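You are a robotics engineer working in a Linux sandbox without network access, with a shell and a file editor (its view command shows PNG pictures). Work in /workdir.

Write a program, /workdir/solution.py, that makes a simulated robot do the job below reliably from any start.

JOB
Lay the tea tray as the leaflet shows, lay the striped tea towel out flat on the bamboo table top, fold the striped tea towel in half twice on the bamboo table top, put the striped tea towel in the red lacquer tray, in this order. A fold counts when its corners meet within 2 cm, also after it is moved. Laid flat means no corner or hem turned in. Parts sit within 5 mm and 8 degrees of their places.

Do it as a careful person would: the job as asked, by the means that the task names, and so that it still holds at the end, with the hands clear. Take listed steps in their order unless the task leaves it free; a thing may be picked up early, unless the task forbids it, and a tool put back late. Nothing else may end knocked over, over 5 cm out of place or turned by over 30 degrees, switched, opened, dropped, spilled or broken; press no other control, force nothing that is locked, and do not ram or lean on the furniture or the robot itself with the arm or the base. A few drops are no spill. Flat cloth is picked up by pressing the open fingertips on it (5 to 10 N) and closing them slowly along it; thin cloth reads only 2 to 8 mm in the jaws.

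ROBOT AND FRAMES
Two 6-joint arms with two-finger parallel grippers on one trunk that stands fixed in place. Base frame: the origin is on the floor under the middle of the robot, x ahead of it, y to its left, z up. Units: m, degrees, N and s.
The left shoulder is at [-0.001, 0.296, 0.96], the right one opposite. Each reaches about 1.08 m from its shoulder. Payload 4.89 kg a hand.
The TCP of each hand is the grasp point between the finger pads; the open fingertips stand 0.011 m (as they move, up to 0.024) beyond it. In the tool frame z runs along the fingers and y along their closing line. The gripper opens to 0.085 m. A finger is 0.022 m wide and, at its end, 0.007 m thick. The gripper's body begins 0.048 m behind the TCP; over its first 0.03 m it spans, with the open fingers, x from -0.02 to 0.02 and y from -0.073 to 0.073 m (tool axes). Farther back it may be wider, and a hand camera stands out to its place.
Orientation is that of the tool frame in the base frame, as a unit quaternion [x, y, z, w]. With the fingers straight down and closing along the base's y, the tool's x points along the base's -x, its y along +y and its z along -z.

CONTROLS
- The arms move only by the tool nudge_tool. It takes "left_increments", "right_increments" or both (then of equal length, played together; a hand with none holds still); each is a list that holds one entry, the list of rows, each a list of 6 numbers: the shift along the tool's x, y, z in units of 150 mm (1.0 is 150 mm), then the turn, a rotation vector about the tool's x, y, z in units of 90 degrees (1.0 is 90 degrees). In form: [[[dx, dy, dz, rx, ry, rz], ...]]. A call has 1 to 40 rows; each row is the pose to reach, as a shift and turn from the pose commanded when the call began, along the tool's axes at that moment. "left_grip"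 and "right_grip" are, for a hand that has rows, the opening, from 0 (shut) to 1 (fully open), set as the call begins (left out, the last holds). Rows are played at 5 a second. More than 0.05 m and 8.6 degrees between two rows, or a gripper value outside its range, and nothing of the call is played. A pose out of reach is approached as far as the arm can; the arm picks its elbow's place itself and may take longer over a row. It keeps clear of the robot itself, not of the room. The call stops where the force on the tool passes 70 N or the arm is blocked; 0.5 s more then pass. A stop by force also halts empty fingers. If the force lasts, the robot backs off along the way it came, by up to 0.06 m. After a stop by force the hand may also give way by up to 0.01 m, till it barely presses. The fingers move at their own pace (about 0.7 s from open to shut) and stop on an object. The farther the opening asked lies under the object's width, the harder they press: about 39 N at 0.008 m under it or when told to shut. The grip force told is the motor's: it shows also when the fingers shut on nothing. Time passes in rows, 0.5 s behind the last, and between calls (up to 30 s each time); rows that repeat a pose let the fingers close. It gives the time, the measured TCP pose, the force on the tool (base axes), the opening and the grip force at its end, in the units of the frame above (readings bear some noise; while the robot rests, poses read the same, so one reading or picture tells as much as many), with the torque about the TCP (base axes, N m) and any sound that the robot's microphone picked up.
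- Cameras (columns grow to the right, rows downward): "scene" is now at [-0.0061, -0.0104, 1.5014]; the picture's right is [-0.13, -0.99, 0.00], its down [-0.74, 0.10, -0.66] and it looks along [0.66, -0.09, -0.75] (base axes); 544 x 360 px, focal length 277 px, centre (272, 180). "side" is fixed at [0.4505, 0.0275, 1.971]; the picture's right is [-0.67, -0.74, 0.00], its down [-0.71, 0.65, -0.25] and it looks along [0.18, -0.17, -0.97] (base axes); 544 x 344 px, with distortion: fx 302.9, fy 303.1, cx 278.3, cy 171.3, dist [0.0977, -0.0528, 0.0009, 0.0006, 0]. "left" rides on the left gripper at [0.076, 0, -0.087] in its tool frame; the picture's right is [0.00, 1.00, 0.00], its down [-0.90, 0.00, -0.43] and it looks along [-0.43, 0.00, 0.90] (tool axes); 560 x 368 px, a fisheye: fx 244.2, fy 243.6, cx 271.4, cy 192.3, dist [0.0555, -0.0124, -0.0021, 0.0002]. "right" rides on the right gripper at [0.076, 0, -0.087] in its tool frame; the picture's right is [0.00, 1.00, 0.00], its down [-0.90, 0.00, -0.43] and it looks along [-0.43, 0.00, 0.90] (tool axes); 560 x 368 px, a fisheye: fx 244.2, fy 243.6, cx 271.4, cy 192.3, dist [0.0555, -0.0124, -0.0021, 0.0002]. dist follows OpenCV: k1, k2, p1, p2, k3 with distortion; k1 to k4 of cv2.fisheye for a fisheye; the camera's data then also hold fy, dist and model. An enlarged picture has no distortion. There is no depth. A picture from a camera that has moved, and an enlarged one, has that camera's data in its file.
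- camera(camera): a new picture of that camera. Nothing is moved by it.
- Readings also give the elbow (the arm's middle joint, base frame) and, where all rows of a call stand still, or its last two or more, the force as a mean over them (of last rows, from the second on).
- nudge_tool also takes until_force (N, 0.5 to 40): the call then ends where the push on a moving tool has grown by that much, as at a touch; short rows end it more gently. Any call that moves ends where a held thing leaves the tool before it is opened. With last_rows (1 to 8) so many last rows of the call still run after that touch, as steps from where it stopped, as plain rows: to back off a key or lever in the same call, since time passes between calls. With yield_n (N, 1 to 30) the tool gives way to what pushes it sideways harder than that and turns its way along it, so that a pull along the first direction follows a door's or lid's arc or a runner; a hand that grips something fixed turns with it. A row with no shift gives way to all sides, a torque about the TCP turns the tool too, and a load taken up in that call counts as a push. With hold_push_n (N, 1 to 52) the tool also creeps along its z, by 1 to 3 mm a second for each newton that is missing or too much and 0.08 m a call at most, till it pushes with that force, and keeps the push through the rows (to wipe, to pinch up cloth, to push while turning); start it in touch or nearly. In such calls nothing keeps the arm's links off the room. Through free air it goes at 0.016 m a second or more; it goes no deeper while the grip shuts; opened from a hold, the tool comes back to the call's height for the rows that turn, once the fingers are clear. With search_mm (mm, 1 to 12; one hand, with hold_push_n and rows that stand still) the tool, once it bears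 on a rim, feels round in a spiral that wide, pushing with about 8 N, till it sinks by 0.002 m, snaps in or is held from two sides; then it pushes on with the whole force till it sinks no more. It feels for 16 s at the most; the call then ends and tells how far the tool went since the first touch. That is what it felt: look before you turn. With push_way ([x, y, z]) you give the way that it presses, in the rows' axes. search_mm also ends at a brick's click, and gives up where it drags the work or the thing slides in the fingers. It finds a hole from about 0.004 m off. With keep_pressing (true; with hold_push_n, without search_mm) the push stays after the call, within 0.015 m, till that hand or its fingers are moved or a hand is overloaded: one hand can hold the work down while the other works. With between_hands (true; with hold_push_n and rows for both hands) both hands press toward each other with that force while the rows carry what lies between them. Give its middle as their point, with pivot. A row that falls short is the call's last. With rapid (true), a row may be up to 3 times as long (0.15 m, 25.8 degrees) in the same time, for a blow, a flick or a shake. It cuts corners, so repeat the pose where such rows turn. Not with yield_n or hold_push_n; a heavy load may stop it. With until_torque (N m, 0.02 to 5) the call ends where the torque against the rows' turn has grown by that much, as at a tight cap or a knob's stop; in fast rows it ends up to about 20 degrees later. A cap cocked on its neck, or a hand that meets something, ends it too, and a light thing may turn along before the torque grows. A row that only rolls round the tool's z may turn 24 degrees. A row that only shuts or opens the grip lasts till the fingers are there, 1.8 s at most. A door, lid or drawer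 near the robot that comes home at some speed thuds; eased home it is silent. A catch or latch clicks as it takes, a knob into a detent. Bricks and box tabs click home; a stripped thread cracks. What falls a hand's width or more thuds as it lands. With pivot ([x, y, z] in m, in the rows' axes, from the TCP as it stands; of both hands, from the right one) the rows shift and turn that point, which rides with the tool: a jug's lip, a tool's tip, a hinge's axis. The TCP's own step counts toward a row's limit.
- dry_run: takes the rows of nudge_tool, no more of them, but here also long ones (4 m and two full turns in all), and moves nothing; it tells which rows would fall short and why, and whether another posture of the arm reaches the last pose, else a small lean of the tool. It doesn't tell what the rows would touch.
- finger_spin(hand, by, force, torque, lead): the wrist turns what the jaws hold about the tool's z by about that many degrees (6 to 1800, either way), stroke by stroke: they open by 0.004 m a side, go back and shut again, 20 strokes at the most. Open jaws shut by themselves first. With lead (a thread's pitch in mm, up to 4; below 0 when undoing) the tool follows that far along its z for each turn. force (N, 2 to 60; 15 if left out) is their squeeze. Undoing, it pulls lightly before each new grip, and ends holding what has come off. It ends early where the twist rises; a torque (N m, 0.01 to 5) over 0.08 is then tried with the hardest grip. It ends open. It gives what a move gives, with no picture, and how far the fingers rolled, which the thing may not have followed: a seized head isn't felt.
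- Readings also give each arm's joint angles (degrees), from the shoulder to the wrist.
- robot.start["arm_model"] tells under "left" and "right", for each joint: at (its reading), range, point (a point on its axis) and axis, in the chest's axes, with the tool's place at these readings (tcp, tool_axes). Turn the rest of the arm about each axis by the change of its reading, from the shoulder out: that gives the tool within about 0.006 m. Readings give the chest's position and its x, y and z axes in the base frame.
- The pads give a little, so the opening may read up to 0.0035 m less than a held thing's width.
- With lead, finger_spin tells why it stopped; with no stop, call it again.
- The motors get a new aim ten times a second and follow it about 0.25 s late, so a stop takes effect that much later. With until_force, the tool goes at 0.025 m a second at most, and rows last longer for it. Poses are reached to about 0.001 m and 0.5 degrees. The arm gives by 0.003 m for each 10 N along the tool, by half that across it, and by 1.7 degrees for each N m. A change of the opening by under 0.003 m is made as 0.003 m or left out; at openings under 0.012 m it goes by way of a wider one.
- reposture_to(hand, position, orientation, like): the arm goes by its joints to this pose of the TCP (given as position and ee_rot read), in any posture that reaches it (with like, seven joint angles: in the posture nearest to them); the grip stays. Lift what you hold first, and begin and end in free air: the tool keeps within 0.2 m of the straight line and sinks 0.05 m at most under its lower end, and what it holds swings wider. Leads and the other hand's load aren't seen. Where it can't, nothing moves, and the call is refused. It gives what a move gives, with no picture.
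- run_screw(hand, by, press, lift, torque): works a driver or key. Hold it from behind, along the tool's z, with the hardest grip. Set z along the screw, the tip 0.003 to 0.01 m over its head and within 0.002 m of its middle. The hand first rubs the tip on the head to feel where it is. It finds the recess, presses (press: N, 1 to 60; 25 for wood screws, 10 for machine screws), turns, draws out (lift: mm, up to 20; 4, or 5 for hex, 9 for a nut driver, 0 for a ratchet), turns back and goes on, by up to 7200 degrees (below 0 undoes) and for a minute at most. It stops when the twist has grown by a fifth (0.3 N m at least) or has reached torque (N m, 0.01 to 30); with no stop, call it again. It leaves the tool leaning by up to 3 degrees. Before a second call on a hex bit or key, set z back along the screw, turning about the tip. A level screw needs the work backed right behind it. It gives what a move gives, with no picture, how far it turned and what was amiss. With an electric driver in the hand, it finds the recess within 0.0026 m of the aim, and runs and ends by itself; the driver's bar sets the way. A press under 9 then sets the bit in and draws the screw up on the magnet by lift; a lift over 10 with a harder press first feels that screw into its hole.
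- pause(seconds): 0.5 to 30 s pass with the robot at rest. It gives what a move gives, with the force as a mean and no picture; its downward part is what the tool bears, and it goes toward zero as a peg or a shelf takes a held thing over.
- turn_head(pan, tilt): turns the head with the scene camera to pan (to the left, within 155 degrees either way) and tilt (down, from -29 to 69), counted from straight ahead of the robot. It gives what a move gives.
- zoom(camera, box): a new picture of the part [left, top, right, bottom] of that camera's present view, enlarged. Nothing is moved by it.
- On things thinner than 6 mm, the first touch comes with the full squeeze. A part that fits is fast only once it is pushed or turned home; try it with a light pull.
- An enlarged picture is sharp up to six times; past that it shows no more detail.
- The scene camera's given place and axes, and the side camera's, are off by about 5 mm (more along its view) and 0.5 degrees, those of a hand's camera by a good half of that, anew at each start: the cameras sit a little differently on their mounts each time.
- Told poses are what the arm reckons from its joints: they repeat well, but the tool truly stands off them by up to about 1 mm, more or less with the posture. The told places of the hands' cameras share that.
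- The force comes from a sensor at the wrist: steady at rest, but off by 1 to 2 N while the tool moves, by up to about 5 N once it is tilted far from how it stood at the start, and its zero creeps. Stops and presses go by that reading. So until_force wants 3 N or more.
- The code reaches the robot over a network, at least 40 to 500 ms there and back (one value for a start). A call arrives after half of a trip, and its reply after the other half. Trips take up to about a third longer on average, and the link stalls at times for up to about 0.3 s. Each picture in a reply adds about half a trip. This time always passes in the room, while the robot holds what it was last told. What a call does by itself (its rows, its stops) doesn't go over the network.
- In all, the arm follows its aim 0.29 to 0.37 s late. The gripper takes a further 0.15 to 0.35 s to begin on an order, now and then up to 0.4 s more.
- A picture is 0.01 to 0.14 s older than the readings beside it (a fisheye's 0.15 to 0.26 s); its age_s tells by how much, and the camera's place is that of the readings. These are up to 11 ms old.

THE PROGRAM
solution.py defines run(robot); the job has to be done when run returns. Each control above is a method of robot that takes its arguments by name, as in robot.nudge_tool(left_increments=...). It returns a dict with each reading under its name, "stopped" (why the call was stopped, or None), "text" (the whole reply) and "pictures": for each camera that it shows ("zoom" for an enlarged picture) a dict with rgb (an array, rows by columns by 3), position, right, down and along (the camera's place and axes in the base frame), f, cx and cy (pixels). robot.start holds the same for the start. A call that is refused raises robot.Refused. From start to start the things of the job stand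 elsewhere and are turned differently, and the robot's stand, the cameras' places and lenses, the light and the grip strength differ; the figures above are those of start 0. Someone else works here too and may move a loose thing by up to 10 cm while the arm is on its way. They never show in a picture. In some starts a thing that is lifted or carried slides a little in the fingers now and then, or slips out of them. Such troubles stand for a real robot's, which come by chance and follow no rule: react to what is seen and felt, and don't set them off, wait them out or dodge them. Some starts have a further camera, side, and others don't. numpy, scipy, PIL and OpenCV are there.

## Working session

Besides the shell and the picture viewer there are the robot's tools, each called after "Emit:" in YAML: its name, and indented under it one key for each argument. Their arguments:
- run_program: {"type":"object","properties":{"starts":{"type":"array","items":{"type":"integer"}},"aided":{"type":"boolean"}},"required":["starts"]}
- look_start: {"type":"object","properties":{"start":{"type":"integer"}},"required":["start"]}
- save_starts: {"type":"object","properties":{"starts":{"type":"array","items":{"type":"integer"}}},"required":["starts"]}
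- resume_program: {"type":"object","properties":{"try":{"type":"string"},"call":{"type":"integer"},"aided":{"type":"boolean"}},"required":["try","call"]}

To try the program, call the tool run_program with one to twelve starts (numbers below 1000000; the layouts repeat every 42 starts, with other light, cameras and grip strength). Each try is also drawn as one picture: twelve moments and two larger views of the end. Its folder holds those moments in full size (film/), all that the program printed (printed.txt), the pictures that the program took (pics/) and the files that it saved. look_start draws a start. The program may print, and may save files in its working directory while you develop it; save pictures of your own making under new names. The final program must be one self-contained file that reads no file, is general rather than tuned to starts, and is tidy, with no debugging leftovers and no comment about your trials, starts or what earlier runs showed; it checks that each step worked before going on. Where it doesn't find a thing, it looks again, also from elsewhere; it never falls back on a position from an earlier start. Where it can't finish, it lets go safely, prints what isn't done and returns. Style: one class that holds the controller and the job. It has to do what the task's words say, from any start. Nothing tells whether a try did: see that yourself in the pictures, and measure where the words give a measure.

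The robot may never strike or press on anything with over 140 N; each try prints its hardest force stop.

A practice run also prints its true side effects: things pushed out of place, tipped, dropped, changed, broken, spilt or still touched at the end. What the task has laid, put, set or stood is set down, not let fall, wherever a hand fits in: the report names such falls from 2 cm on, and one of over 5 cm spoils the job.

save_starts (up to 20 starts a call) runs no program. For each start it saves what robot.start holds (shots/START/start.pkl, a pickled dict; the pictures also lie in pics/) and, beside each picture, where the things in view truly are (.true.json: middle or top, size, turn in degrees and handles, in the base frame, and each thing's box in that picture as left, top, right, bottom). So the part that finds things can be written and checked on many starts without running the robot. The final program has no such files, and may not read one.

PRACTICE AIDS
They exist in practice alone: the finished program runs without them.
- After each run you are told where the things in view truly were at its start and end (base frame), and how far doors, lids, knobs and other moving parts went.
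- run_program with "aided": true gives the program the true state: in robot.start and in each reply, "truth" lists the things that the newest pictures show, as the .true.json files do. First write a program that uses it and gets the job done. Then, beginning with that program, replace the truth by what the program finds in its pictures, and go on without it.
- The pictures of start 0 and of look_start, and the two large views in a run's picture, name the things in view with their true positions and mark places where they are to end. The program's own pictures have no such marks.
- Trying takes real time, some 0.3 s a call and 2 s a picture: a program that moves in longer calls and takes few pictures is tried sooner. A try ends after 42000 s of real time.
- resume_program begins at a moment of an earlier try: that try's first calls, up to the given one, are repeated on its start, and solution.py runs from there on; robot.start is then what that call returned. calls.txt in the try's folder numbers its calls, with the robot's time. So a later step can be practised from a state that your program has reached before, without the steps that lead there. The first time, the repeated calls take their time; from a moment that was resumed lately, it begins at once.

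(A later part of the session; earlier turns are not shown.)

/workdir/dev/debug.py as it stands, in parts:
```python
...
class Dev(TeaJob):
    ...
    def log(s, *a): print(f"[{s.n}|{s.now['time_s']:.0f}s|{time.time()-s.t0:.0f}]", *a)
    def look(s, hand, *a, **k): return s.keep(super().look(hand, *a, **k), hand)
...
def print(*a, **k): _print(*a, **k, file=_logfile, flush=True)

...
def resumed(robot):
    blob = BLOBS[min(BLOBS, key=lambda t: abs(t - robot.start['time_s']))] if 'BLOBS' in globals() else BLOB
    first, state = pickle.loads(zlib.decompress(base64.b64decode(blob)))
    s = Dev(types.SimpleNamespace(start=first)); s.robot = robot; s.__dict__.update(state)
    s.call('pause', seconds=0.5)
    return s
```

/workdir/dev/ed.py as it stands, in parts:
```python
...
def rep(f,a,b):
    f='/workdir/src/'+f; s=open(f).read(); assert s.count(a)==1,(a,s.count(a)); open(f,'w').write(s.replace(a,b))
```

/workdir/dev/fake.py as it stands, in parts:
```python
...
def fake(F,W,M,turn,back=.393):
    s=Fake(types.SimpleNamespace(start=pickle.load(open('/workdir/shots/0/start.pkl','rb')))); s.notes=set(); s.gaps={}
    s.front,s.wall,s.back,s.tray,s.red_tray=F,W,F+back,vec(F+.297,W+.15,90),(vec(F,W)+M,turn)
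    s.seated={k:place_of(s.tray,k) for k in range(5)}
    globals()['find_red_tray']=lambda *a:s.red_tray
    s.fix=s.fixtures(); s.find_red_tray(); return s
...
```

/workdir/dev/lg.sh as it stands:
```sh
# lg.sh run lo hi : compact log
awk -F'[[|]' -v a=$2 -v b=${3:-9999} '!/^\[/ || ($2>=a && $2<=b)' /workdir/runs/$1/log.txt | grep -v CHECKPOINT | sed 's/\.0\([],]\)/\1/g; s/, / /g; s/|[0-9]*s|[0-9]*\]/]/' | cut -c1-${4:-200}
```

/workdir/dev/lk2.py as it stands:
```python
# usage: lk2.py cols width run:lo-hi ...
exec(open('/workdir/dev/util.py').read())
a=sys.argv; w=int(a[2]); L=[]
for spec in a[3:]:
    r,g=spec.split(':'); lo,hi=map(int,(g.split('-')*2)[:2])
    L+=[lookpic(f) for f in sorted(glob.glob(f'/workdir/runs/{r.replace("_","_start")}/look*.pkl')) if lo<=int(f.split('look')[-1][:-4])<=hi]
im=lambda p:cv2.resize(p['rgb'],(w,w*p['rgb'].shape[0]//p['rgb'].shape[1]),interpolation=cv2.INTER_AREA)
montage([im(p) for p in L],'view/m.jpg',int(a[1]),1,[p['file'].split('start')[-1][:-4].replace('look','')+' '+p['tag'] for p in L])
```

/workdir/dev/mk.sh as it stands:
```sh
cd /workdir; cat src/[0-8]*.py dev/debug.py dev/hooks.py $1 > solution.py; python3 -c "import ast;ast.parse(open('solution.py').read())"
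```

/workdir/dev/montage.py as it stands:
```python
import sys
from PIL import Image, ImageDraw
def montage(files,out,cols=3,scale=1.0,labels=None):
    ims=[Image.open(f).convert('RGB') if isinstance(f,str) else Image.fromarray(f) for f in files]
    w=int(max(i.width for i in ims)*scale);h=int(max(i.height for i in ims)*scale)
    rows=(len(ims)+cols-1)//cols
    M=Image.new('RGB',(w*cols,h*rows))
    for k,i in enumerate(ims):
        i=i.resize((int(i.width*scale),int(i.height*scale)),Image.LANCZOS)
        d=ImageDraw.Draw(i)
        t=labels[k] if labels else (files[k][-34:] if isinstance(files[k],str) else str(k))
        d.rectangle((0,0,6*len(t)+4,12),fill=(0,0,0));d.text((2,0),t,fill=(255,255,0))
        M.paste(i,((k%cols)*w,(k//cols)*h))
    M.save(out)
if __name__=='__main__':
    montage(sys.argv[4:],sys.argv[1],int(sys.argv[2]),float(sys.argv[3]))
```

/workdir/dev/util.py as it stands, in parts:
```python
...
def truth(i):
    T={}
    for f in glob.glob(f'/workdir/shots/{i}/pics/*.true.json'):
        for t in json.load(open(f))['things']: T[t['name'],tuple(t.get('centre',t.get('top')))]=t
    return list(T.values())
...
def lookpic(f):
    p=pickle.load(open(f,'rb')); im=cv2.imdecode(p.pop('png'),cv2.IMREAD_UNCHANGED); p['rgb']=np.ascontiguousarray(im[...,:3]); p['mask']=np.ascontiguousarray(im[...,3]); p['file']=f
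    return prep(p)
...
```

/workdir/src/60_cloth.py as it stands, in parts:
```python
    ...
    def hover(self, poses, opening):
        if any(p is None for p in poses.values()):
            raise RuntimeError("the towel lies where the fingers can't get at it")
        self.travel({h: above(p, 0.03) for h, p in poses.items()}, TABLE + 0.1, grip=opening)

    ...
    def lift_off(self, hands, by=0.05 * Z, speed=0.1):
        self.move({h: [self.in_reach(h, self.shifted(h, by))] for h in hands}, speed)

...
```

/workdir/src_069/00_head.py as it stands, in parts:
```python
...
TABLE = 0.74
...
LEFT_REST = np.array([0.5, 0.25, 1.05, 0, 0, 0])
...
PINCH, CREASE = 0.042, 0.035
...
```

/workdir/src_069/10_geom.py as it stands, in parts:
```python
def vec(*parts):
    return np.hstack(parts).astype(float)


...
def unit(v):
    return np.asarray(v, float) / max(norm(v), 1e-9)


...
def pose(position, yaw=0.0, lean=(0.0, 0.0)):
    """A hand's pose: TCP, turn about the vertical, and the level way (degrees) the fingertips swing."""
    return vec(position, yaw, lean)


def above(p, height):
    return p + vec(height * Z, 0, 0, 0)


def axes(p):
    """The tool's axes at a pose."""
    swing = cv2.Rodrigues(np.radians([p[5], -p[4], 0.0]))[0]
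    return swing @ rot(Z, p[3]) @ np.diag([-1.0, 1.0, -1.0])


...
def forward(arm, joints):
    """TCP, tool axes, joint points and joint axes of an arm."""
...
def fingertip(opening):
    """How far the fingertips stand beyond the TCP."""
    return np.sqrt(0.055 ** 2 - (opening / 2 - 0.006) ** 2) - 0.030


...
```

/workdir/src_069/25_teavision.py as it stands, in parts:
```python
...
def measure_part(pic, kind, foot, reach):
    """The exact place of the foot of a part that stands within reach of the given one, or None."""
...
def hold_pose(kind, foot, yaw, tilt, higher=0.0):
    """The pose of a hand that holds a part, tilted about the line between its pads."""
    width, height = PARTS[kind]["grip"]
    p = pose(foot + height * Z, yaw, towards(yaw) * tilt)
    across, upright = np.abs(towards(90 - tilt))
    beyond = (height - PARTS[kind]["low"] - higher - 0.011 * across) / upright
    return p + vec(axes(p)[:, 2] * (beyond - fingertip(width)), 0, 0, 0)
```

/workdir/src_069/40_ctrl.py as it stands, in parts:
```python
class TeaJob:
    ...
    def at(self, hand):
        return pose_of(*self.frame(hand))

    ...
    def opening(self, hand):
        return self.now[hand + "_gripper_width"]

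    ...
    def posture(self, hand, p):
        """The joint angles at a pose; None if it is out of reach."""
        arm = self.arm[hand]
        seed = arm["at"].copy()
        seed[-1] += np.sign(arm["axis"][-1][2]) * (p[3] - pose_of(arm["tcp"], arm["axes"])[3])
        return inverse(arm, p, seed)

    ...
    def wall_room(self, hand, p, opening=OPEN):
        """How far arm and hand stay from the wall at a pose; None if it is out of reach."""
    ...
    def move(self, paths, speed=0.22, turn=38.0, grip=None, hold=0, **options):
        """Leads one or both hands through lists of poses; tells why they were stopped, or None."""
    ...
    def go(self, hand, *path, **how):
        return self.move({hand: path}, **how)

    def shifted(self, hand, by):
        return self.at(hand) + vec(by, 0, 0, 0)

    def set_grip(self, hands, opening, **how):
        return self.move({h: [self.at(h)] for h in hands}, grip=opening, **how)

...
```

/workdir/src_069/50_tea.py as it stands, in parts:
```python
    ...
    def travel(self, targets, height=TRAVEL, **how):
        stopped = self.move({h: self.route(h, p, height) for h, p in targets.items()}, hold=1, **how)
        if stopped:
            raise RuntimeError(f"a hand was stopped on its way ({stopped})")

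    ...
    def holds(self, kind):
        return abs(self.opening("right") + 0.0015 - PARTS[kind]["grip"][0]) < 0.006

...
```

```bash
cd /workdir; grep -H "passed its limit" runs/0[4-7]*/log.txt | sed 's/runs.//; s/.log.txt//; s/stopped in//; s/the force on the tool passed its limit//; s/(the readings.*//' | tail -40; grep -c "^\[.*\] pinch " runs/0[4-7]*/log.txt | awk -F: '{s+=$2} END {print s" pinches"}'; cat dev/blobs.py; ls runs/074_start489 | head -50; ls shots | tr '\n' ' '
```

```text
044_start21:[332|803s|2559] STOP  row 1 (right hand):  at 90 N 
044_start21:[382|936s|3159] STOP  row 4 (right hand):  at 70 N 
044_start21:[425|1051s|3685] STOP  row 1 (right hand):  at 84 N 
074_start483:[281|642s|1714] STOP  row 2 (right hand):  at 127 N 
074_start483:[282|643s|1717] STOP  row 1 (right hand):  at 102 N 
1567 pinches
# usage: blobs.py RUN_START:call ...   appends BLOBS keyed by robot time; unaided runs get a state made from the truth
import sys,pickle,base64,zlib,glob,json,os,numpy as np
out={}
for spec in sys.argv[1:]:
    r,n=spec.split(':'); k=r.split('_')[1]; d='/workdir/runs/'+r.replace('_','_start')
    st=pickle.load(open(f'/workdir/shots/{k}/start.pkl','rb'))
    for p in st['pictures'].values(): p['rgb']=p['rgb']*0
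    t=[float(l.split()[1]) for l in open(d+'/calls.txt') if l.split()[0]==n][0]
    fs=[f for f in sorted(glob.glob(d+'/state*.pkl')) if int(f[-7:-4])<=int(n)]
    if fs: state=pickle.load(open(fs[-1],'rb')); state['n']=int(n)
    else:
        T={t['name']:t for f in glob.glob(f'/workdir/shots/{k}/pics/*.true.json') for t in json.load(open(f))['things']}
        top=T['bamboo table top']['top']; red=T['red lacquer tray']; front,wall=top[0]-.349,top[1]-.468
        tray=np.array([top[0]-.05,top[1]-.315,90.]); turn=red['yaw']+90
        state=dict(n=int(n),front=front,wall=wall,back=tray[0]+.15,tray=tray,red_tray=(np.array(red['centre'][:2]),turn),
                   lane=(tray[1]+.1125+red['centre'][1]-abs(np.sin(np.radians(turn)))*.1225-np.cos(np.radians(turn))*.1075)/2)
        print(state)
    out[t]=base64.b64encode(zlib.compress(pickle.dumps((st,state)))).decode()
open('/workdir/solution.py','a').write('\nBLOBS=%r\n'%out)
calls.txt
film
film.png
log.txt
look003.pkl
look005.pkl
look007.pkl
look009.pkl
look011.pkl
look013.pkl
look015.pkl
look017.pkl
look026.pkl
look028.pkl
look030.pkl
look032.pkl
look039.pkl
look041.pkl
look043.pkl
look045.pkl
look047.pkl
look054.pkl
look056.pkl
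look058.pkl
look060.pkl
look062.pkl
look064.pkl
look066.pkl
look068.pkl
look070.pkl
look072.pkl
look074.pkl
look076.pkl
look078.pkl
look080.pkl
look082.pkl
look084.pkl
look086.pkl
look088.pkl
look090.pkl
look092.pkl
look094.pkl
look096.pkl
look098.pkl
look100.pkl
look102.pkl
look104.pkl
look106.pkl
look108.pkl
look110.pkl
0 1 10 100 101 102 103 104 105 106 107 108 109 11 110 111 112 113 114 115 12 126 127 128 129 13 130 131 132 133 134 135 136 137 138 139 14 140 141 142 143 144 145 146 147 148 149 15 150 151 152 153 154 155 156 157 16 168 169 17 170 171 172 173 174 175 176 177 178 179 18 180 181 182 183 184 185 186 187 188 189 19 190 191 192 193 194 195 196 197 198 199 2 20 21 210 211 212 22 23 24 25 26 27 28 29 3 30 31 319 344 4 405 436 441 5 6 61 7 8 84 85 86 87 88 89 9 90 91 92 93 94 95 96 97 98 99 
```

Emit:
save_starts:
  starts: [489,483,473,478,492]

```text
shots/489: start.pkl, pics/000_scene.true.json, pics/000_right.true.json, pics/000_left.true.json, pics/000_side.true.json
shots/483: start.pkl, pics/000_scene.true.json, pics/000_right.true.json, pics/000_left.true.json, pics/000_side.true.json
shots/473: start.pkl, pics/000_scene.true.json, pics/000_right.true.json, pics/000_left.true.json, pics/000_side.true.json
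shots/478: start.pkl, pics/000_scene.true.json, pics/000_right.true.json, pics/000_left.true.json, pics/000_side.true.json
shots/492: start.pkl, pics/000_scene.true.json, pics/000_right.true.json, pics/000_left.true.json, pics/000_side.true.json
```

```bash
cd /workdir; for r in "326 336" "376 386" "420 428"; do sh dev/lg.sh 044_start21 $r 230; echo; done; python3 dev/lk2.py 3 450 074_483:274-291; cat runs/070_start421/printed.txt; grep -i -n "stop" runs/070_start421/calls.txt | head
```

```text
Taking the towel anew: a hand was stopped at the table's edge.
[326] put_towel_down [] -> None
[328] TOWEL check0 [[0 366 1] [240 442 2] [333 515 4] [190 422 3]] 0.41 0.782 [0.0496 0.0853]
[328] SHEET False ([199 225 195 354] 0.0364 [23 6 56 25]) area 0.418
[332] STOP stopped in row 1 (right hand): the force on the tool passed its limit at 90 N (the readings are from after the stop); the commanded pose is now the measured one
[332] pinch {'left': [0.6398 -0.1884 0.7665 -154.199 -9.0031 -4.3525] 'right': [0.3812 -0.3434 0.7665 18.1693 9.5014 3.1183]}  [0.0025 0.0077]
[332] take_ends ['view'] -> True
[334] TOWEL carry [[243 335 318] [282 517 100] [267 669 343] [256 453 124]] 0.22 1.09 [0.0025 0.0077]
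[336] TOWEL carry [[237 287 314] [269 523 143] [267 730 344] [262 468 157]] 0.14 1.086 [0.0025 0.0077]
[336] hang_taut [[0.6032 -0.1783 1.0578] 0.4335 {'left': -90 'right': 90}] -> 0.3916
Traceback (most recent call last):
  File "solution.py" line 1822 in run
    s.work(); s.log('END')
    ~~~~~~^^
  File "solution.py" line 1685 in work
    step()
    ~~~~^^
  File "solution.py" line 1671 in put_towel_away
    return self.put_in_tray(self.second_fold(self.first_fold(self.spread_towel(lying))))
                                                             ~~~~~~~~~~~~~~~~~^^^^^^^
  File "solution.py" line 1353 in spread_towel
    sheet = lies_as(view TOWEL 0.012 0.035)
  File "solution.py" line 1805 in lies_as
    if time.time()-S.t0>LIMIT and size.prod()>.1: raise KeyError('time')
                                                  ^^^^^^^^^^^^^^^^^^^^^^
KeyError: 'time'


Taking the towel anew: a hand was stopped at the table's edge.
[378] TOWEL check0 [[204 529 2] [64 237 1] [274 369 1] [44 573 19]] 0.51 0.77 [0.0499 0.0853]
[378] SHEET False ([262 199 164 399] 0.0055 [5 2 1 6]) area 0.509
[378] put_leaflet_back ['view'] -> None
[382] STOP stopped in row 4 (right hand): the force on the tool passed its limit at 70 N (the readings are from after the stop); the commanded pose is now the measured one
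[382] pinch {'left': [0.5763 -0.319 0.7649 -60.8173 0 -0] 'right': [0.3981 -0.4195 0.7665 58.8004 5.1802 8.5537]}  [0.0019 0.0031]
[382] take_short_edge ['view'] -> {'left': -0 'right': 119.6177}
[384] TOWEL carry [[167 341 112] [132 343 374] [117 541 369] [99 544 49]] 0.13 1.13 [0.0015 0.0031]
[386] TOWEL carry [[176 351 113] [133 335 374] [118 550 370] [80 550 48]] 0.12 1.13 [0.0015 0.0031]
[386] hang_taut [[0.435 -0.2383 1.11] 0.268 {'left': -0 'right': 119.6177}] -> 0.1947
Traceback (most recent call last):
  File "solution.py" line 1822 in run
    s.work(); s.log('END')
    ~~~~~~^^
  File "solution.py" line 1685 in work
    step()
    ~~~~^^
  File "solution.py" line 1671 in put_towel_away
    return self.put_in_tray(self.second_fold(self.first_fold(self.spread_towel(lying))))
                                                             ~~~~~~~~~~~~~~~~~^^^^^^^
  File "solution.py" line 1353 in spread_towel
    sheet = lies_as(view TOWEL 0.012 0.035)
  File "solution.py" line 1805 in lies_as
    if time.time()-S.t0>LIMIT and size.prod()>.1: raise KeyError('time')
                                                  ^^^^^^^^^^^^^^^^^^^^^^
KeyError: 'time'


Taking the towel anew: a hand was stopped at the table's edge.
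[421] TOWEL check0 [[251 514 15] [1 357 19] [210 435 3] [297 505 6]] 0.33 0.788 [0.0505 0.0853]
[421] SHEET False ([362 98 168 262] 0.0156 [44 10 3 3]) area 0.335
[425] STOP stopped in row 1 (right hand): the force on the tool passed its limit at 84 N (the readings are from after the stop); the commanded pose is now the measured one
[425] pinch {'left': [0.6139 -0.2097 0.7665 -127.5842 -6.0993 -7.9246] 'right': [0.3701 -0.3407 0.7665 51.366 6.2434 7.8115]}  [0.0025 0.0031]
[425] take_ends ['view'] -> True
[427] TOWEL carry [[259 660 293] [255 366 330] [273 513 146] [253 676 120]] 0.18 1.082 [0.0025 0.0031]
Traceback (most recent call last):
  File "solution.py" line 1822 in run
    s.work(); s.log('END')
    ~~~~~~^^
  File "solution.py" line 1685 in work
    step()
    ~~~~^^
  File "solution.py" line 1671 in put_towel_away
    return self.put_in_tray(self.second_fold(self.first_fold(self.spread_towel(lying))))
                                                             ~~~~~~~~~~~~~~~~~^^^^^^^
  File "solution.py" line 1353 in spread_towel
    sheet = lies_as(view TOWEL 0.012 0.035)
  File "solution.py" line 1805 in lies_as
    if time.time()-S.t0>LIMIT and size.prod()>.1: raise KeyError('time')
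                                                  ^^^^^^^^^^^^^^^^^^^^^^
KeyError: 'time'
```

```bash
cd /workdir; cat > dev/e31.py <<'EOF'
def lid(s): 
    t=s.truth['teapot lid'][0]; return t['centre'],t['tilt']
def run(robot):
    global S, checkpoint
    s=S=resumed(robot); checkpoint=lambda *a:None; s.seated={}
    try:
        foot=vec(lid(s)[0][:2],TABLE) if 'teapot lid' in s.truth else None
        s.look('right'); foot=vec(lid(s)[0][:2],TABLE); s.log(foot,s.wall)
        for ahead in AHEAD:
            foot=vec(lid(s)[0][:2],TABLE)
            take=hold_pose('lid',foot,90,-45)+pose((0,-ahead,0)); s.log('room',s.wall_room('right',take,.03))
            s.travel({'right':above(take,.055)},grip=.0296); s.go('right',above(take,.018),speed=.1)
            s.log('stopped',s.go('right',take,speed=.025,until_force=5)); s.look('right',foot+.02*Z,.03)
            s.log('down',1000*(s.at('right')-take)[:3],s.at('right')[3:],s.now['right_force'],lid(s))
            s.set_grip(['right'],.0036,hold=4); s.look('right',foot+.02*Z,.03)
            s.log('shut',ahead,s.opening('right'),s.now['right_force'],lid(s))
            if s.holds('lid'):
                s.go('right',s.shifted('right',(0,.0,.02)),speed=.05,hold=3); s.look('right',foot+.04*Z,.03); s.log('up',s.opening('right'),lid(s))
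                s.go('right',s.shifted('right',-.03*Z),speed=.01,until_force=3.5)
            s.set_grip(['right'],.0296,hold=3); s.go('right',s.shifted('right',.05*Z)); s.look('right'); s.log('off',lid(s))
    except Exception: print(traceback.format_exc())
AHEAD=(.006,.004,.002,0)
EOF
sh dev/mk.sh dev/e31.py; python3 dev/blobs.py 074_489:30
```

```text
{'n': 30, 'front': 0.43500000000000005, 'wall': -0.6880000000000001, 'back': np.float64(0.884), 'tray': array([ 0.734, -0.535, 90.   ]), 'red_tray': (array([0.666, 0.101]), -9.0), 'lane': np.float64(-0.2234198592907028)}
```

```bash
cd /workdir/dev; cat > t92.py <<'EOF'
from fake import *
import re,ast
s=fake(.335,-.688,(.23,.76),-8); print(s.arm['right']['range'], s.arm['right']['keep'])
for p in ([0.385,-0.4171,0.7649,-90,0,0],[0.3812,-0.3434,0.7665,18.1693,9.5014,3.1183],[0.3981,-0.4195,0.7665,58.8004,5.1802,8.5537],[0.3701,-0.3407,0.7665,51.366,6.2434,7.8115],[0.3814,-0.3647,0.7665,40.6067,7.592,6.5086]):
    p=np.array(p); j=s.posture('right',p); print(p,j.round(),forward(s.arm['right'],j)[2].round(3).tolist())
# all right pinches by x
rows=[]
for f in sorted(glob.glob('/workdir/runs/0[4-7]*/log.txt')):
    prev=''
    for l in open(f):
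        m=re.match(r'\[(\d+)\|.*\] pinch (\{.*\})',l)
        if m:
            try: P=ast.literal_eval(m[2])
            except Exception: continue
            if P.get('right') and P['right'][0]<.42: rows.append((P['right'][0],f.split('/')[3],m[1],np.round(P['right'],3).tolist(),'STOP' if 'passed its limit' in prev else ''))
        if 'SHORT' not in l: prev=l
for r in sorted(rows): print(r[1:], s.posture('right',np.array(r[3])).round() if s.posture('right',np.array(r[3])) is not None else None)
EOF
python3 t92.py | head -90
```

```text
[[-170.  170.]
 [ -95.  112.]
 [   2.  164.]
 [ -66.  273.]
 [-170.  170.]
 [-175.  175.]] [0, 1, 3, 4, 5, 6]
[  0.385   -0.4171   0.7649 -90.       0.       0.    ] [-24.  10. 152. 162.  90.  66.] [[0.06, -0.42, 0.96], [0.116, -0.294, 0.96], [0.129, -0.443, 1.379], [0.242, -0.493, 1.007], [0.294, -0.377, 1.007], [0.385, -0.417, 0.907]]
[ 0.3812 -0.3434  0.7665 18.1693  9.5014  3.1183] [-15.  12. 158. 178.  85. -33.] [[0.06, -0.42, 0.96], [0.096, -0.286, 0.96], [0.145, -0.435, 1.376], [0.213, -0.454, 0.99], [0.246, -0.331, 0.99], [0.358, -0.351, 0.906]]
[ 0.3981 -0.4195  0.7665 58.8004  5.1802  8.5537] [-31.  10. 153. 163.  80. -90.] [[0.06, -0.42, 0.96], [0.132, -0.302, 0.96], [0.124, -0.451, 1.379], [0.225, -0.512, 1.005], [0.291, -0.403, 1.005], [0.385, -0.441, 0.906]]
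[ 0.3701 -0.3407  0.7665 51.366   6.2434  7.8115] [-18.   9. 158. 170.  81. -70.] [[0.06, -0.42, 0.96], [0.104, -0.289, 0.96], [0.122, -0.433, 1.38], [0.209, -0.462, 0.999], [0.249, -0.342, 0.999], [0.355, -0.36, 0.906]]
[ 0.3814 -0.3647  0.7665 40.6067  7.592   6.5086] [-22.  10. 157. 172.  81. -62.] [[0.06, -0.42, 0.96], [0.111, -0.292, 0.96], [0.128, -0.44, 1.379], [0.21, -0.473, 0.997], [0.257, -0.355, 0.997], [0.363, -0.381, 0.906]]
('044_start21', '318', [0.349, -0.195, 0.767, -45.0, -14.142, 14.142], '') [  5.  14. 142. 142.  75.  48.]
('066_start273', '146', [0.358, -0.363, 0.765, 81.915, 0.0, 0.0], '') [-15.   8. 155. 163.  90. -97.]
('044_start21', '425', [0.37, -0.341, 0.766, 51.366, 6.243, 7.812], 'STOP') [-19.   9. 158. 170.  81. -70.]
('044_start21', '332', [0.381, -0.343, 0.766, 18.169, 9.501, 3.118], 'STOP') [-15.  12. 158. 178.  85. -33.]
('074_start483', '235', [0.381, -0.365, 0.766, 40.607, 7.592, 6.509], '') [-22.  10. 158. 172.  81. -62.]
('074_start483', '328', [0.384, -0.312, 0.765, 75.656, 0.0, 0.0], '') [ -5.  11. 149. 161.  90. -80.]
('074_start483', '282', [0.385, -0.417, 0.765, -90.0, 0.0, -0.0], 'STOP') [-24.  10. 152. 161.  90.  66.]
('074_start483', '166', [0.385, -0.339, 0.765, 93.932, -0.0, 0.0], '') [ -10.   11.  150.  161.   90. -104.]
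('044_start21', '455', [0.392, -0.487, 0.766, 76.015, 2.417, 9.704], '') [ -42.   10.  149.  154.   81. -118.]
('074_start483', '150', [0.394, -0.483, 0.766, 63.152, 4.516, 8.922], '') [ -42.   10.  151.  158.   80. -105.]
('074_start483', '206', [0.396, -0.362, 0.765, 88.571, 0.0, 0.0], '') [ -13.   11.  149.  161.   90. -102.]
('044_start21', '382', [0.398, -0.42, 0.766, 58.8, 5.18, 8.554], 'STOP') [-31.  10. 153. 163.  80. -90.]
('044_start21', '485', [0.402, -0.487, 0.766, 73.269, 2.879, 9.577], '') [ -41.   11.  148.  155.   81. -114.]
('049_start13', '694', [0.404, -0.307, 0.767, 57.013, -10.889, -16.776], '') [  7.  18. 135. 139. 105. -48.]
('044_start21', '397', [0.405, -0.315, 0.766, 51.952, 6.163, 7.875], '') [-12.  13. 152. 169.  81. -63.]
('066_start265', '461', [0.407, -0.336, 0.766, 55.813, 5.619, 8.272], '') [-16.  12. 152. 167.  81. -71.]
('049_start13', '349', [0.408, -0.284, 0.766, 44.234, 7.165, 6.976], '') [ -5.  14. 150. 171.  82. -49.]
('044_start29', '275', [0.409, -0.295, 0.766, 74.344, 2.699, 9.629], '') [ -9.  13. 148. 163.  80. -83.]
('044_start24', '302', [0.411, -0.256, 0.766, 67.872, 3.767, 9.263], '') [ -2.  15. 147. 165.  81. -69.]
('044_start24', '275', [0.415, -0.194, 0.765, -45.0, 0.0, -0.0], '') [ 14.  18. 137. 155.  90.  59.]
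('044_start21', '440', [0.415, -0.395, 0.766, 65.307, 4.178, 9.086], '') [-26.  12. 150. 161.  80. -91.]
('067_start323', '231', [0.416, -0.079, 0.765, -45.0, 0.0, -0.0], '') [ 28.  25. 125. 150.  90.  73.]
('049_start13', '244', [0.417, -0.283, 0.766, 65.135, 4.205, 9.073], '') [ -6.  14. 148. 165.  81. -71.]
('066_start265', '470', [0.419, -0.342, 0.766, 63.087, 4.526, 8.917], '') [-16.  13. 149. 164.  80. -79.]
```

View /workdir/view/m.jpg

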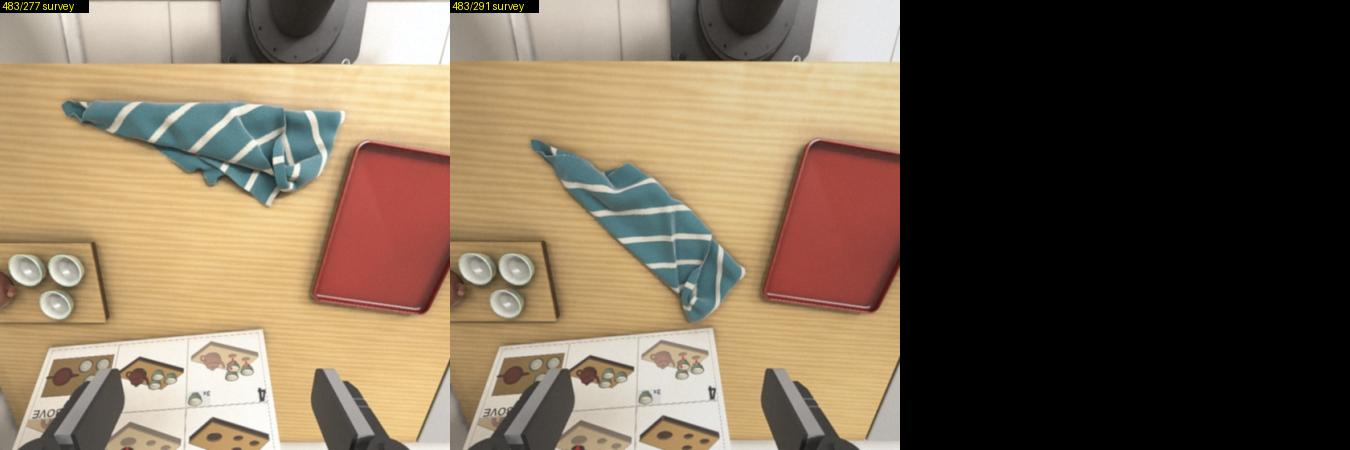

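Emit:
resume_program:
  try: "074_start489"
  call: 30
  aided: true

```text
start 489: the program ran to its end; ended at 121 s after 50 calls; force stops 0; side effects: none; picture: runs/076_start489/film.png
truly, at the start (base frame, m): clay teapot middle [0.587, -0.589, 0.767], turned -121.0 degrees; teapot lid middle [0.465, -0.662, 0.754], turned -166.0 degrees; small tea cup middle [0.48, -0.55, 0.756], turned 99.0 degrees; small tea cup middle [0.543, -0.259, 0.756], turned 128.0 degrees; small tea cup middle [0.591, -0.427, 0.756], turned 79.0 degrees; striped tea towel middle [0.683, -0.184, 0.76], its own corners [[0.679, -0.062, 0.741], [0.641, -0.175, 0.741], [0.681, -0.297, 0.741], [0.739, -0.103, 0.761]], 25% lying open; bamboo table top top [0.784, -0.22, 0.74], turned -90.0 degrees; towel tray top [0.666, 0.101, 0.744], turned -99.0 degrees; red lacquer tray middle [0.666, 0.101, 0.749], turned -99.0 degrees; tea tray middle [0.734, -0.535, 0.751], turned -90.0 degrees
truly, at the end (base frame, m): clay teapot middle [0.734, -0.595, 0.785], turned -89.0 degrees; teapot lid middle [0.466, -0.663, 0.754], turned -166.0 degrees; small tea cup middle [0.48, -0.55, 0.756], turned 99.0 degrees; small tea cup middle [0.543, -0.259, 0.756], turned 128.0 degrees; small tea cup middle [0.591, -0.427, 0.756], turned 79.0 degrees; striped tea towel middle [0.683, -0.184, 0.76], its own corners [[0.679, -0.062, 0.741], [0.641, -0.175, 0.741], [0.681, -0.297, 0.741], [0.739, -0.103, 0.761]], 25% lying open; bamboo table top top [0.784, -0.22, 0.74], turned -90.0 degrees; towel tray top [0.666, 0.101, 0.744], turned -99.0 degrees; tea tray middle [0.734, -0.535, 0.751], turned -90.0 degrees; red lacquer tray middle [0.666, 0.101, 0.749], turned -99.0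 degrees
```

```bash
cd /workdir; cat src/*.py > solution.py; cut -c1-250 runs/076_start489/log.txt; python3 dev/lk2.py 4 350 076_489:34-48
```

```text
[32|54s|1] [ 0.465 -0.662  0.74 ] -0.6880000000000001
[32|54s|1] room 0.010513355529546797
[35|61s|4] stopped None
[36|61s|5] down [-0.5   -0.145  0.455] [ 90.4384   0.1723 -45.046 ] [0.5, -1.7, 1.2] ([0.465, -0.662, 0.754], 0)
[38|64s|7] shut 0.006 0.0143 [0.7, -1.4, 1.4] ([0.465, -0.662, 0.754], 0)
[40|66s|9] up 0.0143 ([0.465, -0.662, 0.773], 0)
[44|72s|13] off ([0.465, -0.662, 0.754], 0)
[44|72s|13] room 0.012513355529546799
[47|77s|16] stopped None
[48|77s|16] down [ 0.2   -0.145  0.355] [ 89.8248  -0.0684 -44.7161] [0.3, -1.5, 2.1] ([0.465, -0.662, 0.754], 0)
[50|80s|18] shut 0.004 0.0143 [0.9, -1.8, 2.0] ([0.465, -0.662, 0.754], 0)
[52|82s|20] up 0.0143 ([0.465, -0.662, 0.774], 0)
[56|88s|25] off ([0.465, -0.662, 0.754], 0)
[56|88s|25] room 0.0145133555295468
[59|93s|27] stopped None
[60|93s|28] down [ 0.7   -0.145 -0.545] [ 89.8242  -0.0697 -45.4392] [0.7, -1.3, 1.7] ([0.465, -0.662, 0.754], 0)
[62|96s|30] shut 0.002 0.0143 [0.5, -1.3, 1.8] ([0.466, -0.662, 0.754], 0)
[64|98s|32] up 0.0143 ([0.466, -0.663, 0.774], 0)
[68|104s|36] off ([0.466, -0.663, 0.754], 0)
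[68|104s|36] room 0.015513355529546802
[71|109s|39] stopped None
[72|109s|39] down [ 0.3   -0.445  0.155] [ 89.9123   0.215  -44.9719] [0.2, -1.9, 2.6] ([0.466, -0.663, 0.754], 0)
[74|112s|41] shut 0 0.0149 [0.1, -1.4, 2.5] ([0.467, -0.663, 0.754], 0)
[76|114s|43] up 0.0149 ([0.466, -0.663, 0.774], 0)
[80|120s|47] off ([0.466, -0.663, 0.754], 0)
```

View /workdir/view/m.jpg

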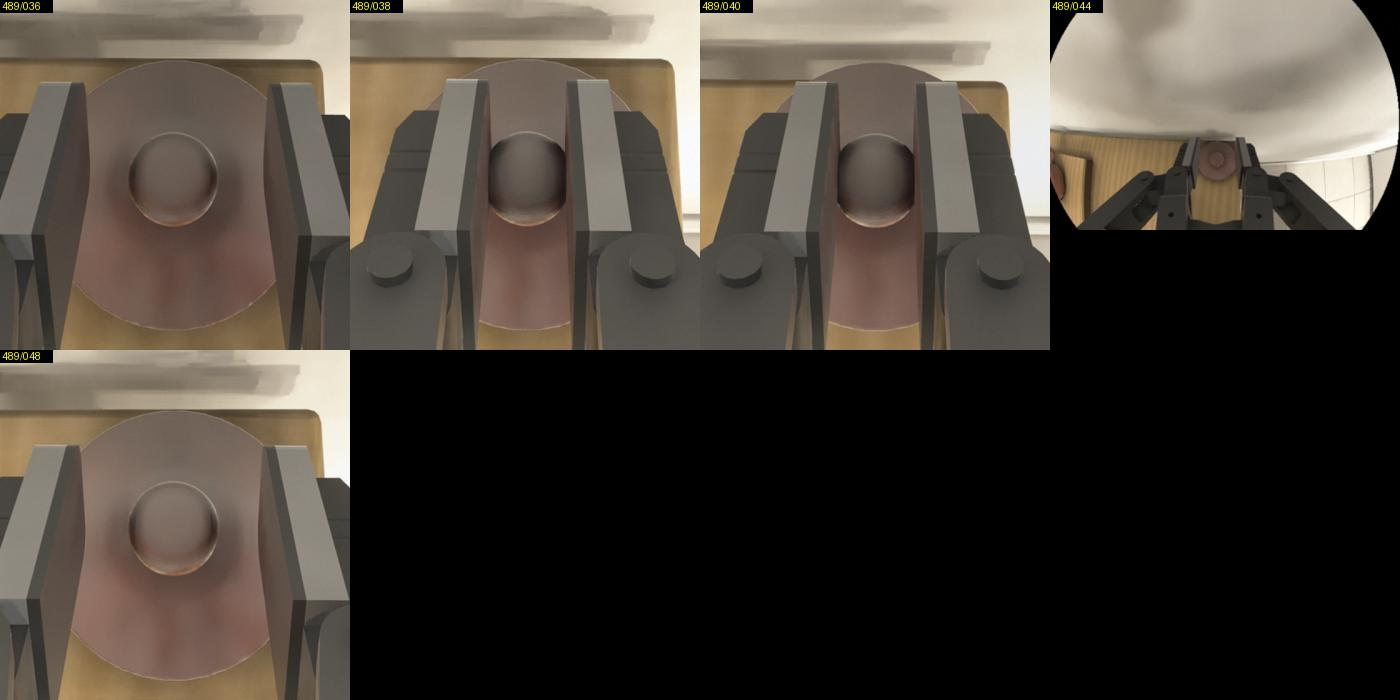

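```bash
cd /workdir/dev; cat > t93.py <<'EOF'
exec(open('/workdir/dev/util.py').read())
import re,ast
rows=[]
for f in sorted(glob.glob('/workdir/runs/0[5-7]*/log.txt')):
    d=f[:-8]
    for l in open(f):
        m=re.match(r"\[(\d+)\|.*\] take_part (\['lid'.*\]) -> (\w+)",l)
        if not m: continue
        a=ast.literal_eval(m[2]); n=int(m[1]); fs=[g for g in sorted(glob.glob(d+'/look*.pkl')) if n-4<=int(g[-7:-4])<=n]
        if not fs: continue
        p=lookpic(fs[-1])
        if p['tag']!='take_part' or 'teapot lid' not in p['truth']: continue
        foot=np.array(a[1]); t=np.array(p['truth']['teapot lid'][0]['centre'])[:2]; e=measure_part(p,'lid',foot,.008); way=unit(a[2][4:]); tilt=round(np.hypot(*a[2][4:]))
        rows.append((tilt,d.split('/')[-1],m[3],round(1000*(foot[:2]-t)@way,1),None if e is None else round(1000*(e[:2]-t)@way,1)))
for r in sorted(rows):
    if r[0]>=35 or r[2]=='False': print(*r)
for t in range(15,50,5):
    v=[r[4] for r in rows if r[0]==t and r[4] is not None]
    if v: print(t,len(v),np.mean(v).round(1),np.std(v).round(1),min(v),max(v))
EOF
python3 t93.py
```

```text
20 053_start57 False 58.9 None
20 067_start324 False -64.0 None
25 053_start47 False 13.4 None
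30 052_start13 False 2.0 -0.8
30 052_start31 False 1.4 0.5
30 059_start199 False 0.0 -2.1
30 069_start391 False 0.7 -1.2
35 052_start11 True 0.9 -0.6
35 052_start8 True 1.1 -1.5
35 053_start44 True 0.9 -1.0
35 059_start128 True -0.4 -2.3
35 059_start145 True 1.8 -0.4
35 059_start179 False 0.1 -1.1
35 059_start188 True 0.2 -1.3
35 059_start61 True 1.0 -0.5
35 065_start103 True 0.1 -1.6
35 065_start112 True -0.8 -2.0
35 065_start86 True 1.4 -0.4
35 065_start95 True -1.1 -2.7
35 066_start260 True 2.6 -1.5
35 066_start272 True 2.3 0.2
35 067_start296 True 1.4 -0.7
35 068_start344 True -1.1 -3.5
35 069_start380 True -0.7 -3.1
35 069_start386 True 1.0 -2.3
35 069_start397 True -0.1 -2.7
35 074_start473 True 1.2 -1.2
40 053_start47 True -1.6 -5.0
40 074_start464 True -0.6 -2.6
45 052_start27 True -0.6 -2.7
45 065_start111 False 0.4 -3.0
45 069_start405 False 1.2 -0.9
45 074_start489 False -0.9 -4.0
45 074_start489 False 0.3 -3.7
20 44 -1.4 0.7 -3.1 -0.1
25 29 -1.2 1.1 -3.5 1.0
30 17 -0.9 0.8 -2.4 0.5
35 20 -1.5 1.0 -3.5 0.2
40 2 -3.8 1.2 -5.0 -2.6
45 5 -2.9 1.1 -4.0 -0.9
```

```bash
cd /workdir/dev; cat > p_tmp.py <<'EOF'
from ed import *
rep('25_teavision.py','''tilted about the line between its pads."""''','''tilted about the line between its pads.
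    Fingertips that can't come down far beyond the grip reach that much farther ahead."""''')
rep('25_teavision.py','''    return p + vec(axes(p)[:, 2] * (beyond - fingertip(width)), 0, 0, 0)''','''    return p + pose(axes(p)[:, 2] * (beyond - fingertip(width)) + vec(unit(p[4:]), 0) * max(0.0085 - beyond, 0))''')
EOF
python3 p_tmp.py; cat > e32.py <<'EOF'
def run(robot):
    global S
    s=S=Dev(robot); s.front,s.wall=.335,-.688
    try:
        s.travel({'left':LEFT_REST})
        for p in ([0.3812,-0.3434,0.7665,18.1693,9.5014,3.1183],[0.3701,-0.3407,0.7665,51.366,6.2434,7.8115],[0.375,-0.33,0.7649,90,0,0],[.36,-.33,.7649,80,0,0],[0.3701,-0.3407,0.7665,51.366,6.2434,7.8115],[.385,-.33,.7649,60,0,0],[.385,-.30,.7649,-45,0,0]):
            p=np.array(p); st=lambda t:s.log(t,np.round(1000*(s.at('right')-p)[:3],1),np.round((s.at('right')-p)[3:],1),s.now['right_force'],s.now['right_joint angles'],s.opening('right'))
            s.hover({'right':p},PINCH); s.log('POSE',p); st('hover')
            s.move({'right':[above(p,.002)]},speed=.05); st('down')
            s.set_grip(['right'],None,hold=6,hold_push_n=8); st('press')
            s.set_grip(['right'],0,hold=5,hold_push_n=8); st('shut')
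            s.lift_off(['right'],speed=.12); st('lift')
    except Exception: print(traceback.format_exc())
EOF
cd ..; sh dev/mk.sh dev/e32.py
```

```text
(no output)
```

Emit:
run_program:
  starts: [483,21]
  aided: true

```text
start 483: the program ran to its end; ended at 31 s after 17 calls; force stops 6, the hardest at 180 N; side effects: none; picture: runs/077_start483/film.png
truly, at the start (base frame, m): clay teapot middle [0.506, -0.584, 0.767], turned -85.0 degrees; teapot lid middle [0.388, -0.628, 0.754], turned -166.0 degrees; small tea cup middle [0.395, -0.541, 0.756], turned -163.0 degrees; small tea cup middle [0.419, -0.426, 0.756], turned 107.0 degrees; small tea cup middle [0.521, -0.302, 0.756], turned -112.0 degrees; striped tea towel middle [0.554, -0.164, 0.76], its own corners [[0.584, -0.063, 0.741], [0.518, -0.162, 0.741], [0.547, -0.278, 0.741], [0.66, -0.087, 0.741]], 23% lying open; bamboo table top top [0.684, -0.22, 0.74], turned -90.0 degrees; towel tray top [0.555, 0.069, 0.744], turned -98.0 degrees; red lacquer tray middle [0.555, 0.069, 0.749], turned -98.0 degrees; tea tray middle [0.634, -0.535, 0.751], turned -90.0 degrees; leaflet middle [0.843, -0.333, 0.873], turned -84.0 degrees
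truly, at the end (base frame, m): clay teapot middle [0.506, -0.584, 0.767], turned -85.0 degrees; teapot lid middle [0.388, -0.628, 0.754], turned -166.0 degrees; small tea cup middle [0.395, -0.541, 0.756], turned -163.0 degrees; small tea cup middle [0.419, -0.426, 0.756], turned 107.0 degrees; small tea cup middle [0.521, -0.302, 0.756], turned -112.0 degrees; striped tea towel middle [0.554, -0.164, 0.76], its own corners [[0.584, -0.063, 0.741], [0.518, -0.162, 0.741], [0.547, -0.278, 0.741], [0.66, -0.087, 0.741]], 23% lying open; bamboo table top top [0.684, -0.22, 0.74], turned -90.0 degrees; towel tray top [0.555, 0.069, 0.744], turned -98.0 degrees; tea tray middle [0.634, -0.535, 0.751], turned -90.0 degrees; red lacquer tray middle [0.555, 0.069, 0.749], turned -98.0 degrees

start 21: the program ran to its end; ended at 75 s after 36 calls; force stops 5, the hardest at 194 N; side effects: none; picture: runs/077_start21/film.png
truly, at the start (base frame, m): clay teapot middle [0.506, -0.584, 0.767], turned -85.0 degrees; teapot lid middle [0.388, -0.628, 0.754], turned -165.0 degrees; small tea cup middle [0.395, -0.541, 0.756], turned -163.0 degrees; small tea cup middle [0.419, -0.425, 0.756], turned 107.0 degrees; small tea cup middle [0.521, -0.302, 0.756], turned -112.0 degrees; striped tea towel middle [0.554, -0.164, 0.76], its own corners [[0.585, -0.063, 0.741], [0.518, -0.161, 0.741], [0.548, -0.278, 0.741], [0.66, -0.086, 0.741]], 23% lying open; bamboo table top top [0.684, -0.22, 0.74], turned -90.0 degrees; towel tray top [0.555, 0.069, 0.744], turned -98.0 degrees; red lacquer tray middle [0.555, 0.069, 0.749], turned -98.0 degrees; tea tray middle [0.634, -0.535, 0.751], turned -90.0 degrees; leaflet middle [0.843, -0.333, 0.873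], turned -84.0 degrees
truly, at the end (base frame, m): clay teapot middle [0.506, -0.584, 0.767], turned -85.0 degrees; teapot lid middle [0.388, -0.628, 0.754], turned -165.0 degrees; small tea cup middle [0.395, -0.541, 0.756], turned -163.0 degrees; small tea cup middle [0.419, -0.425, 0.756], turned 107.0 degrees; small tea cup middle [0.521, -0.302, 0.756], turned -112.0 degrees; striped tea towel middle [0.554, -0.164, 0.76], its own corners [[0.585, -0.063, 0.741], [0.518, -0.161, 0.741], [0.548, -0.278, 0.741], [0.66, -0.086, 0.741]], 23% lying open; bamboo table top top [0.684, -0.22, 0.74], turned -90.0 degrees; towel tray top [0.555, 0.069, 0.744], turned -98.0 degrees; tea tray middle [0.634, -0.535, 0.751], turned -90.0 degrees; red lacquer tray middle [0.555, 0.069, 0.749], turned -98.0 degrees
```

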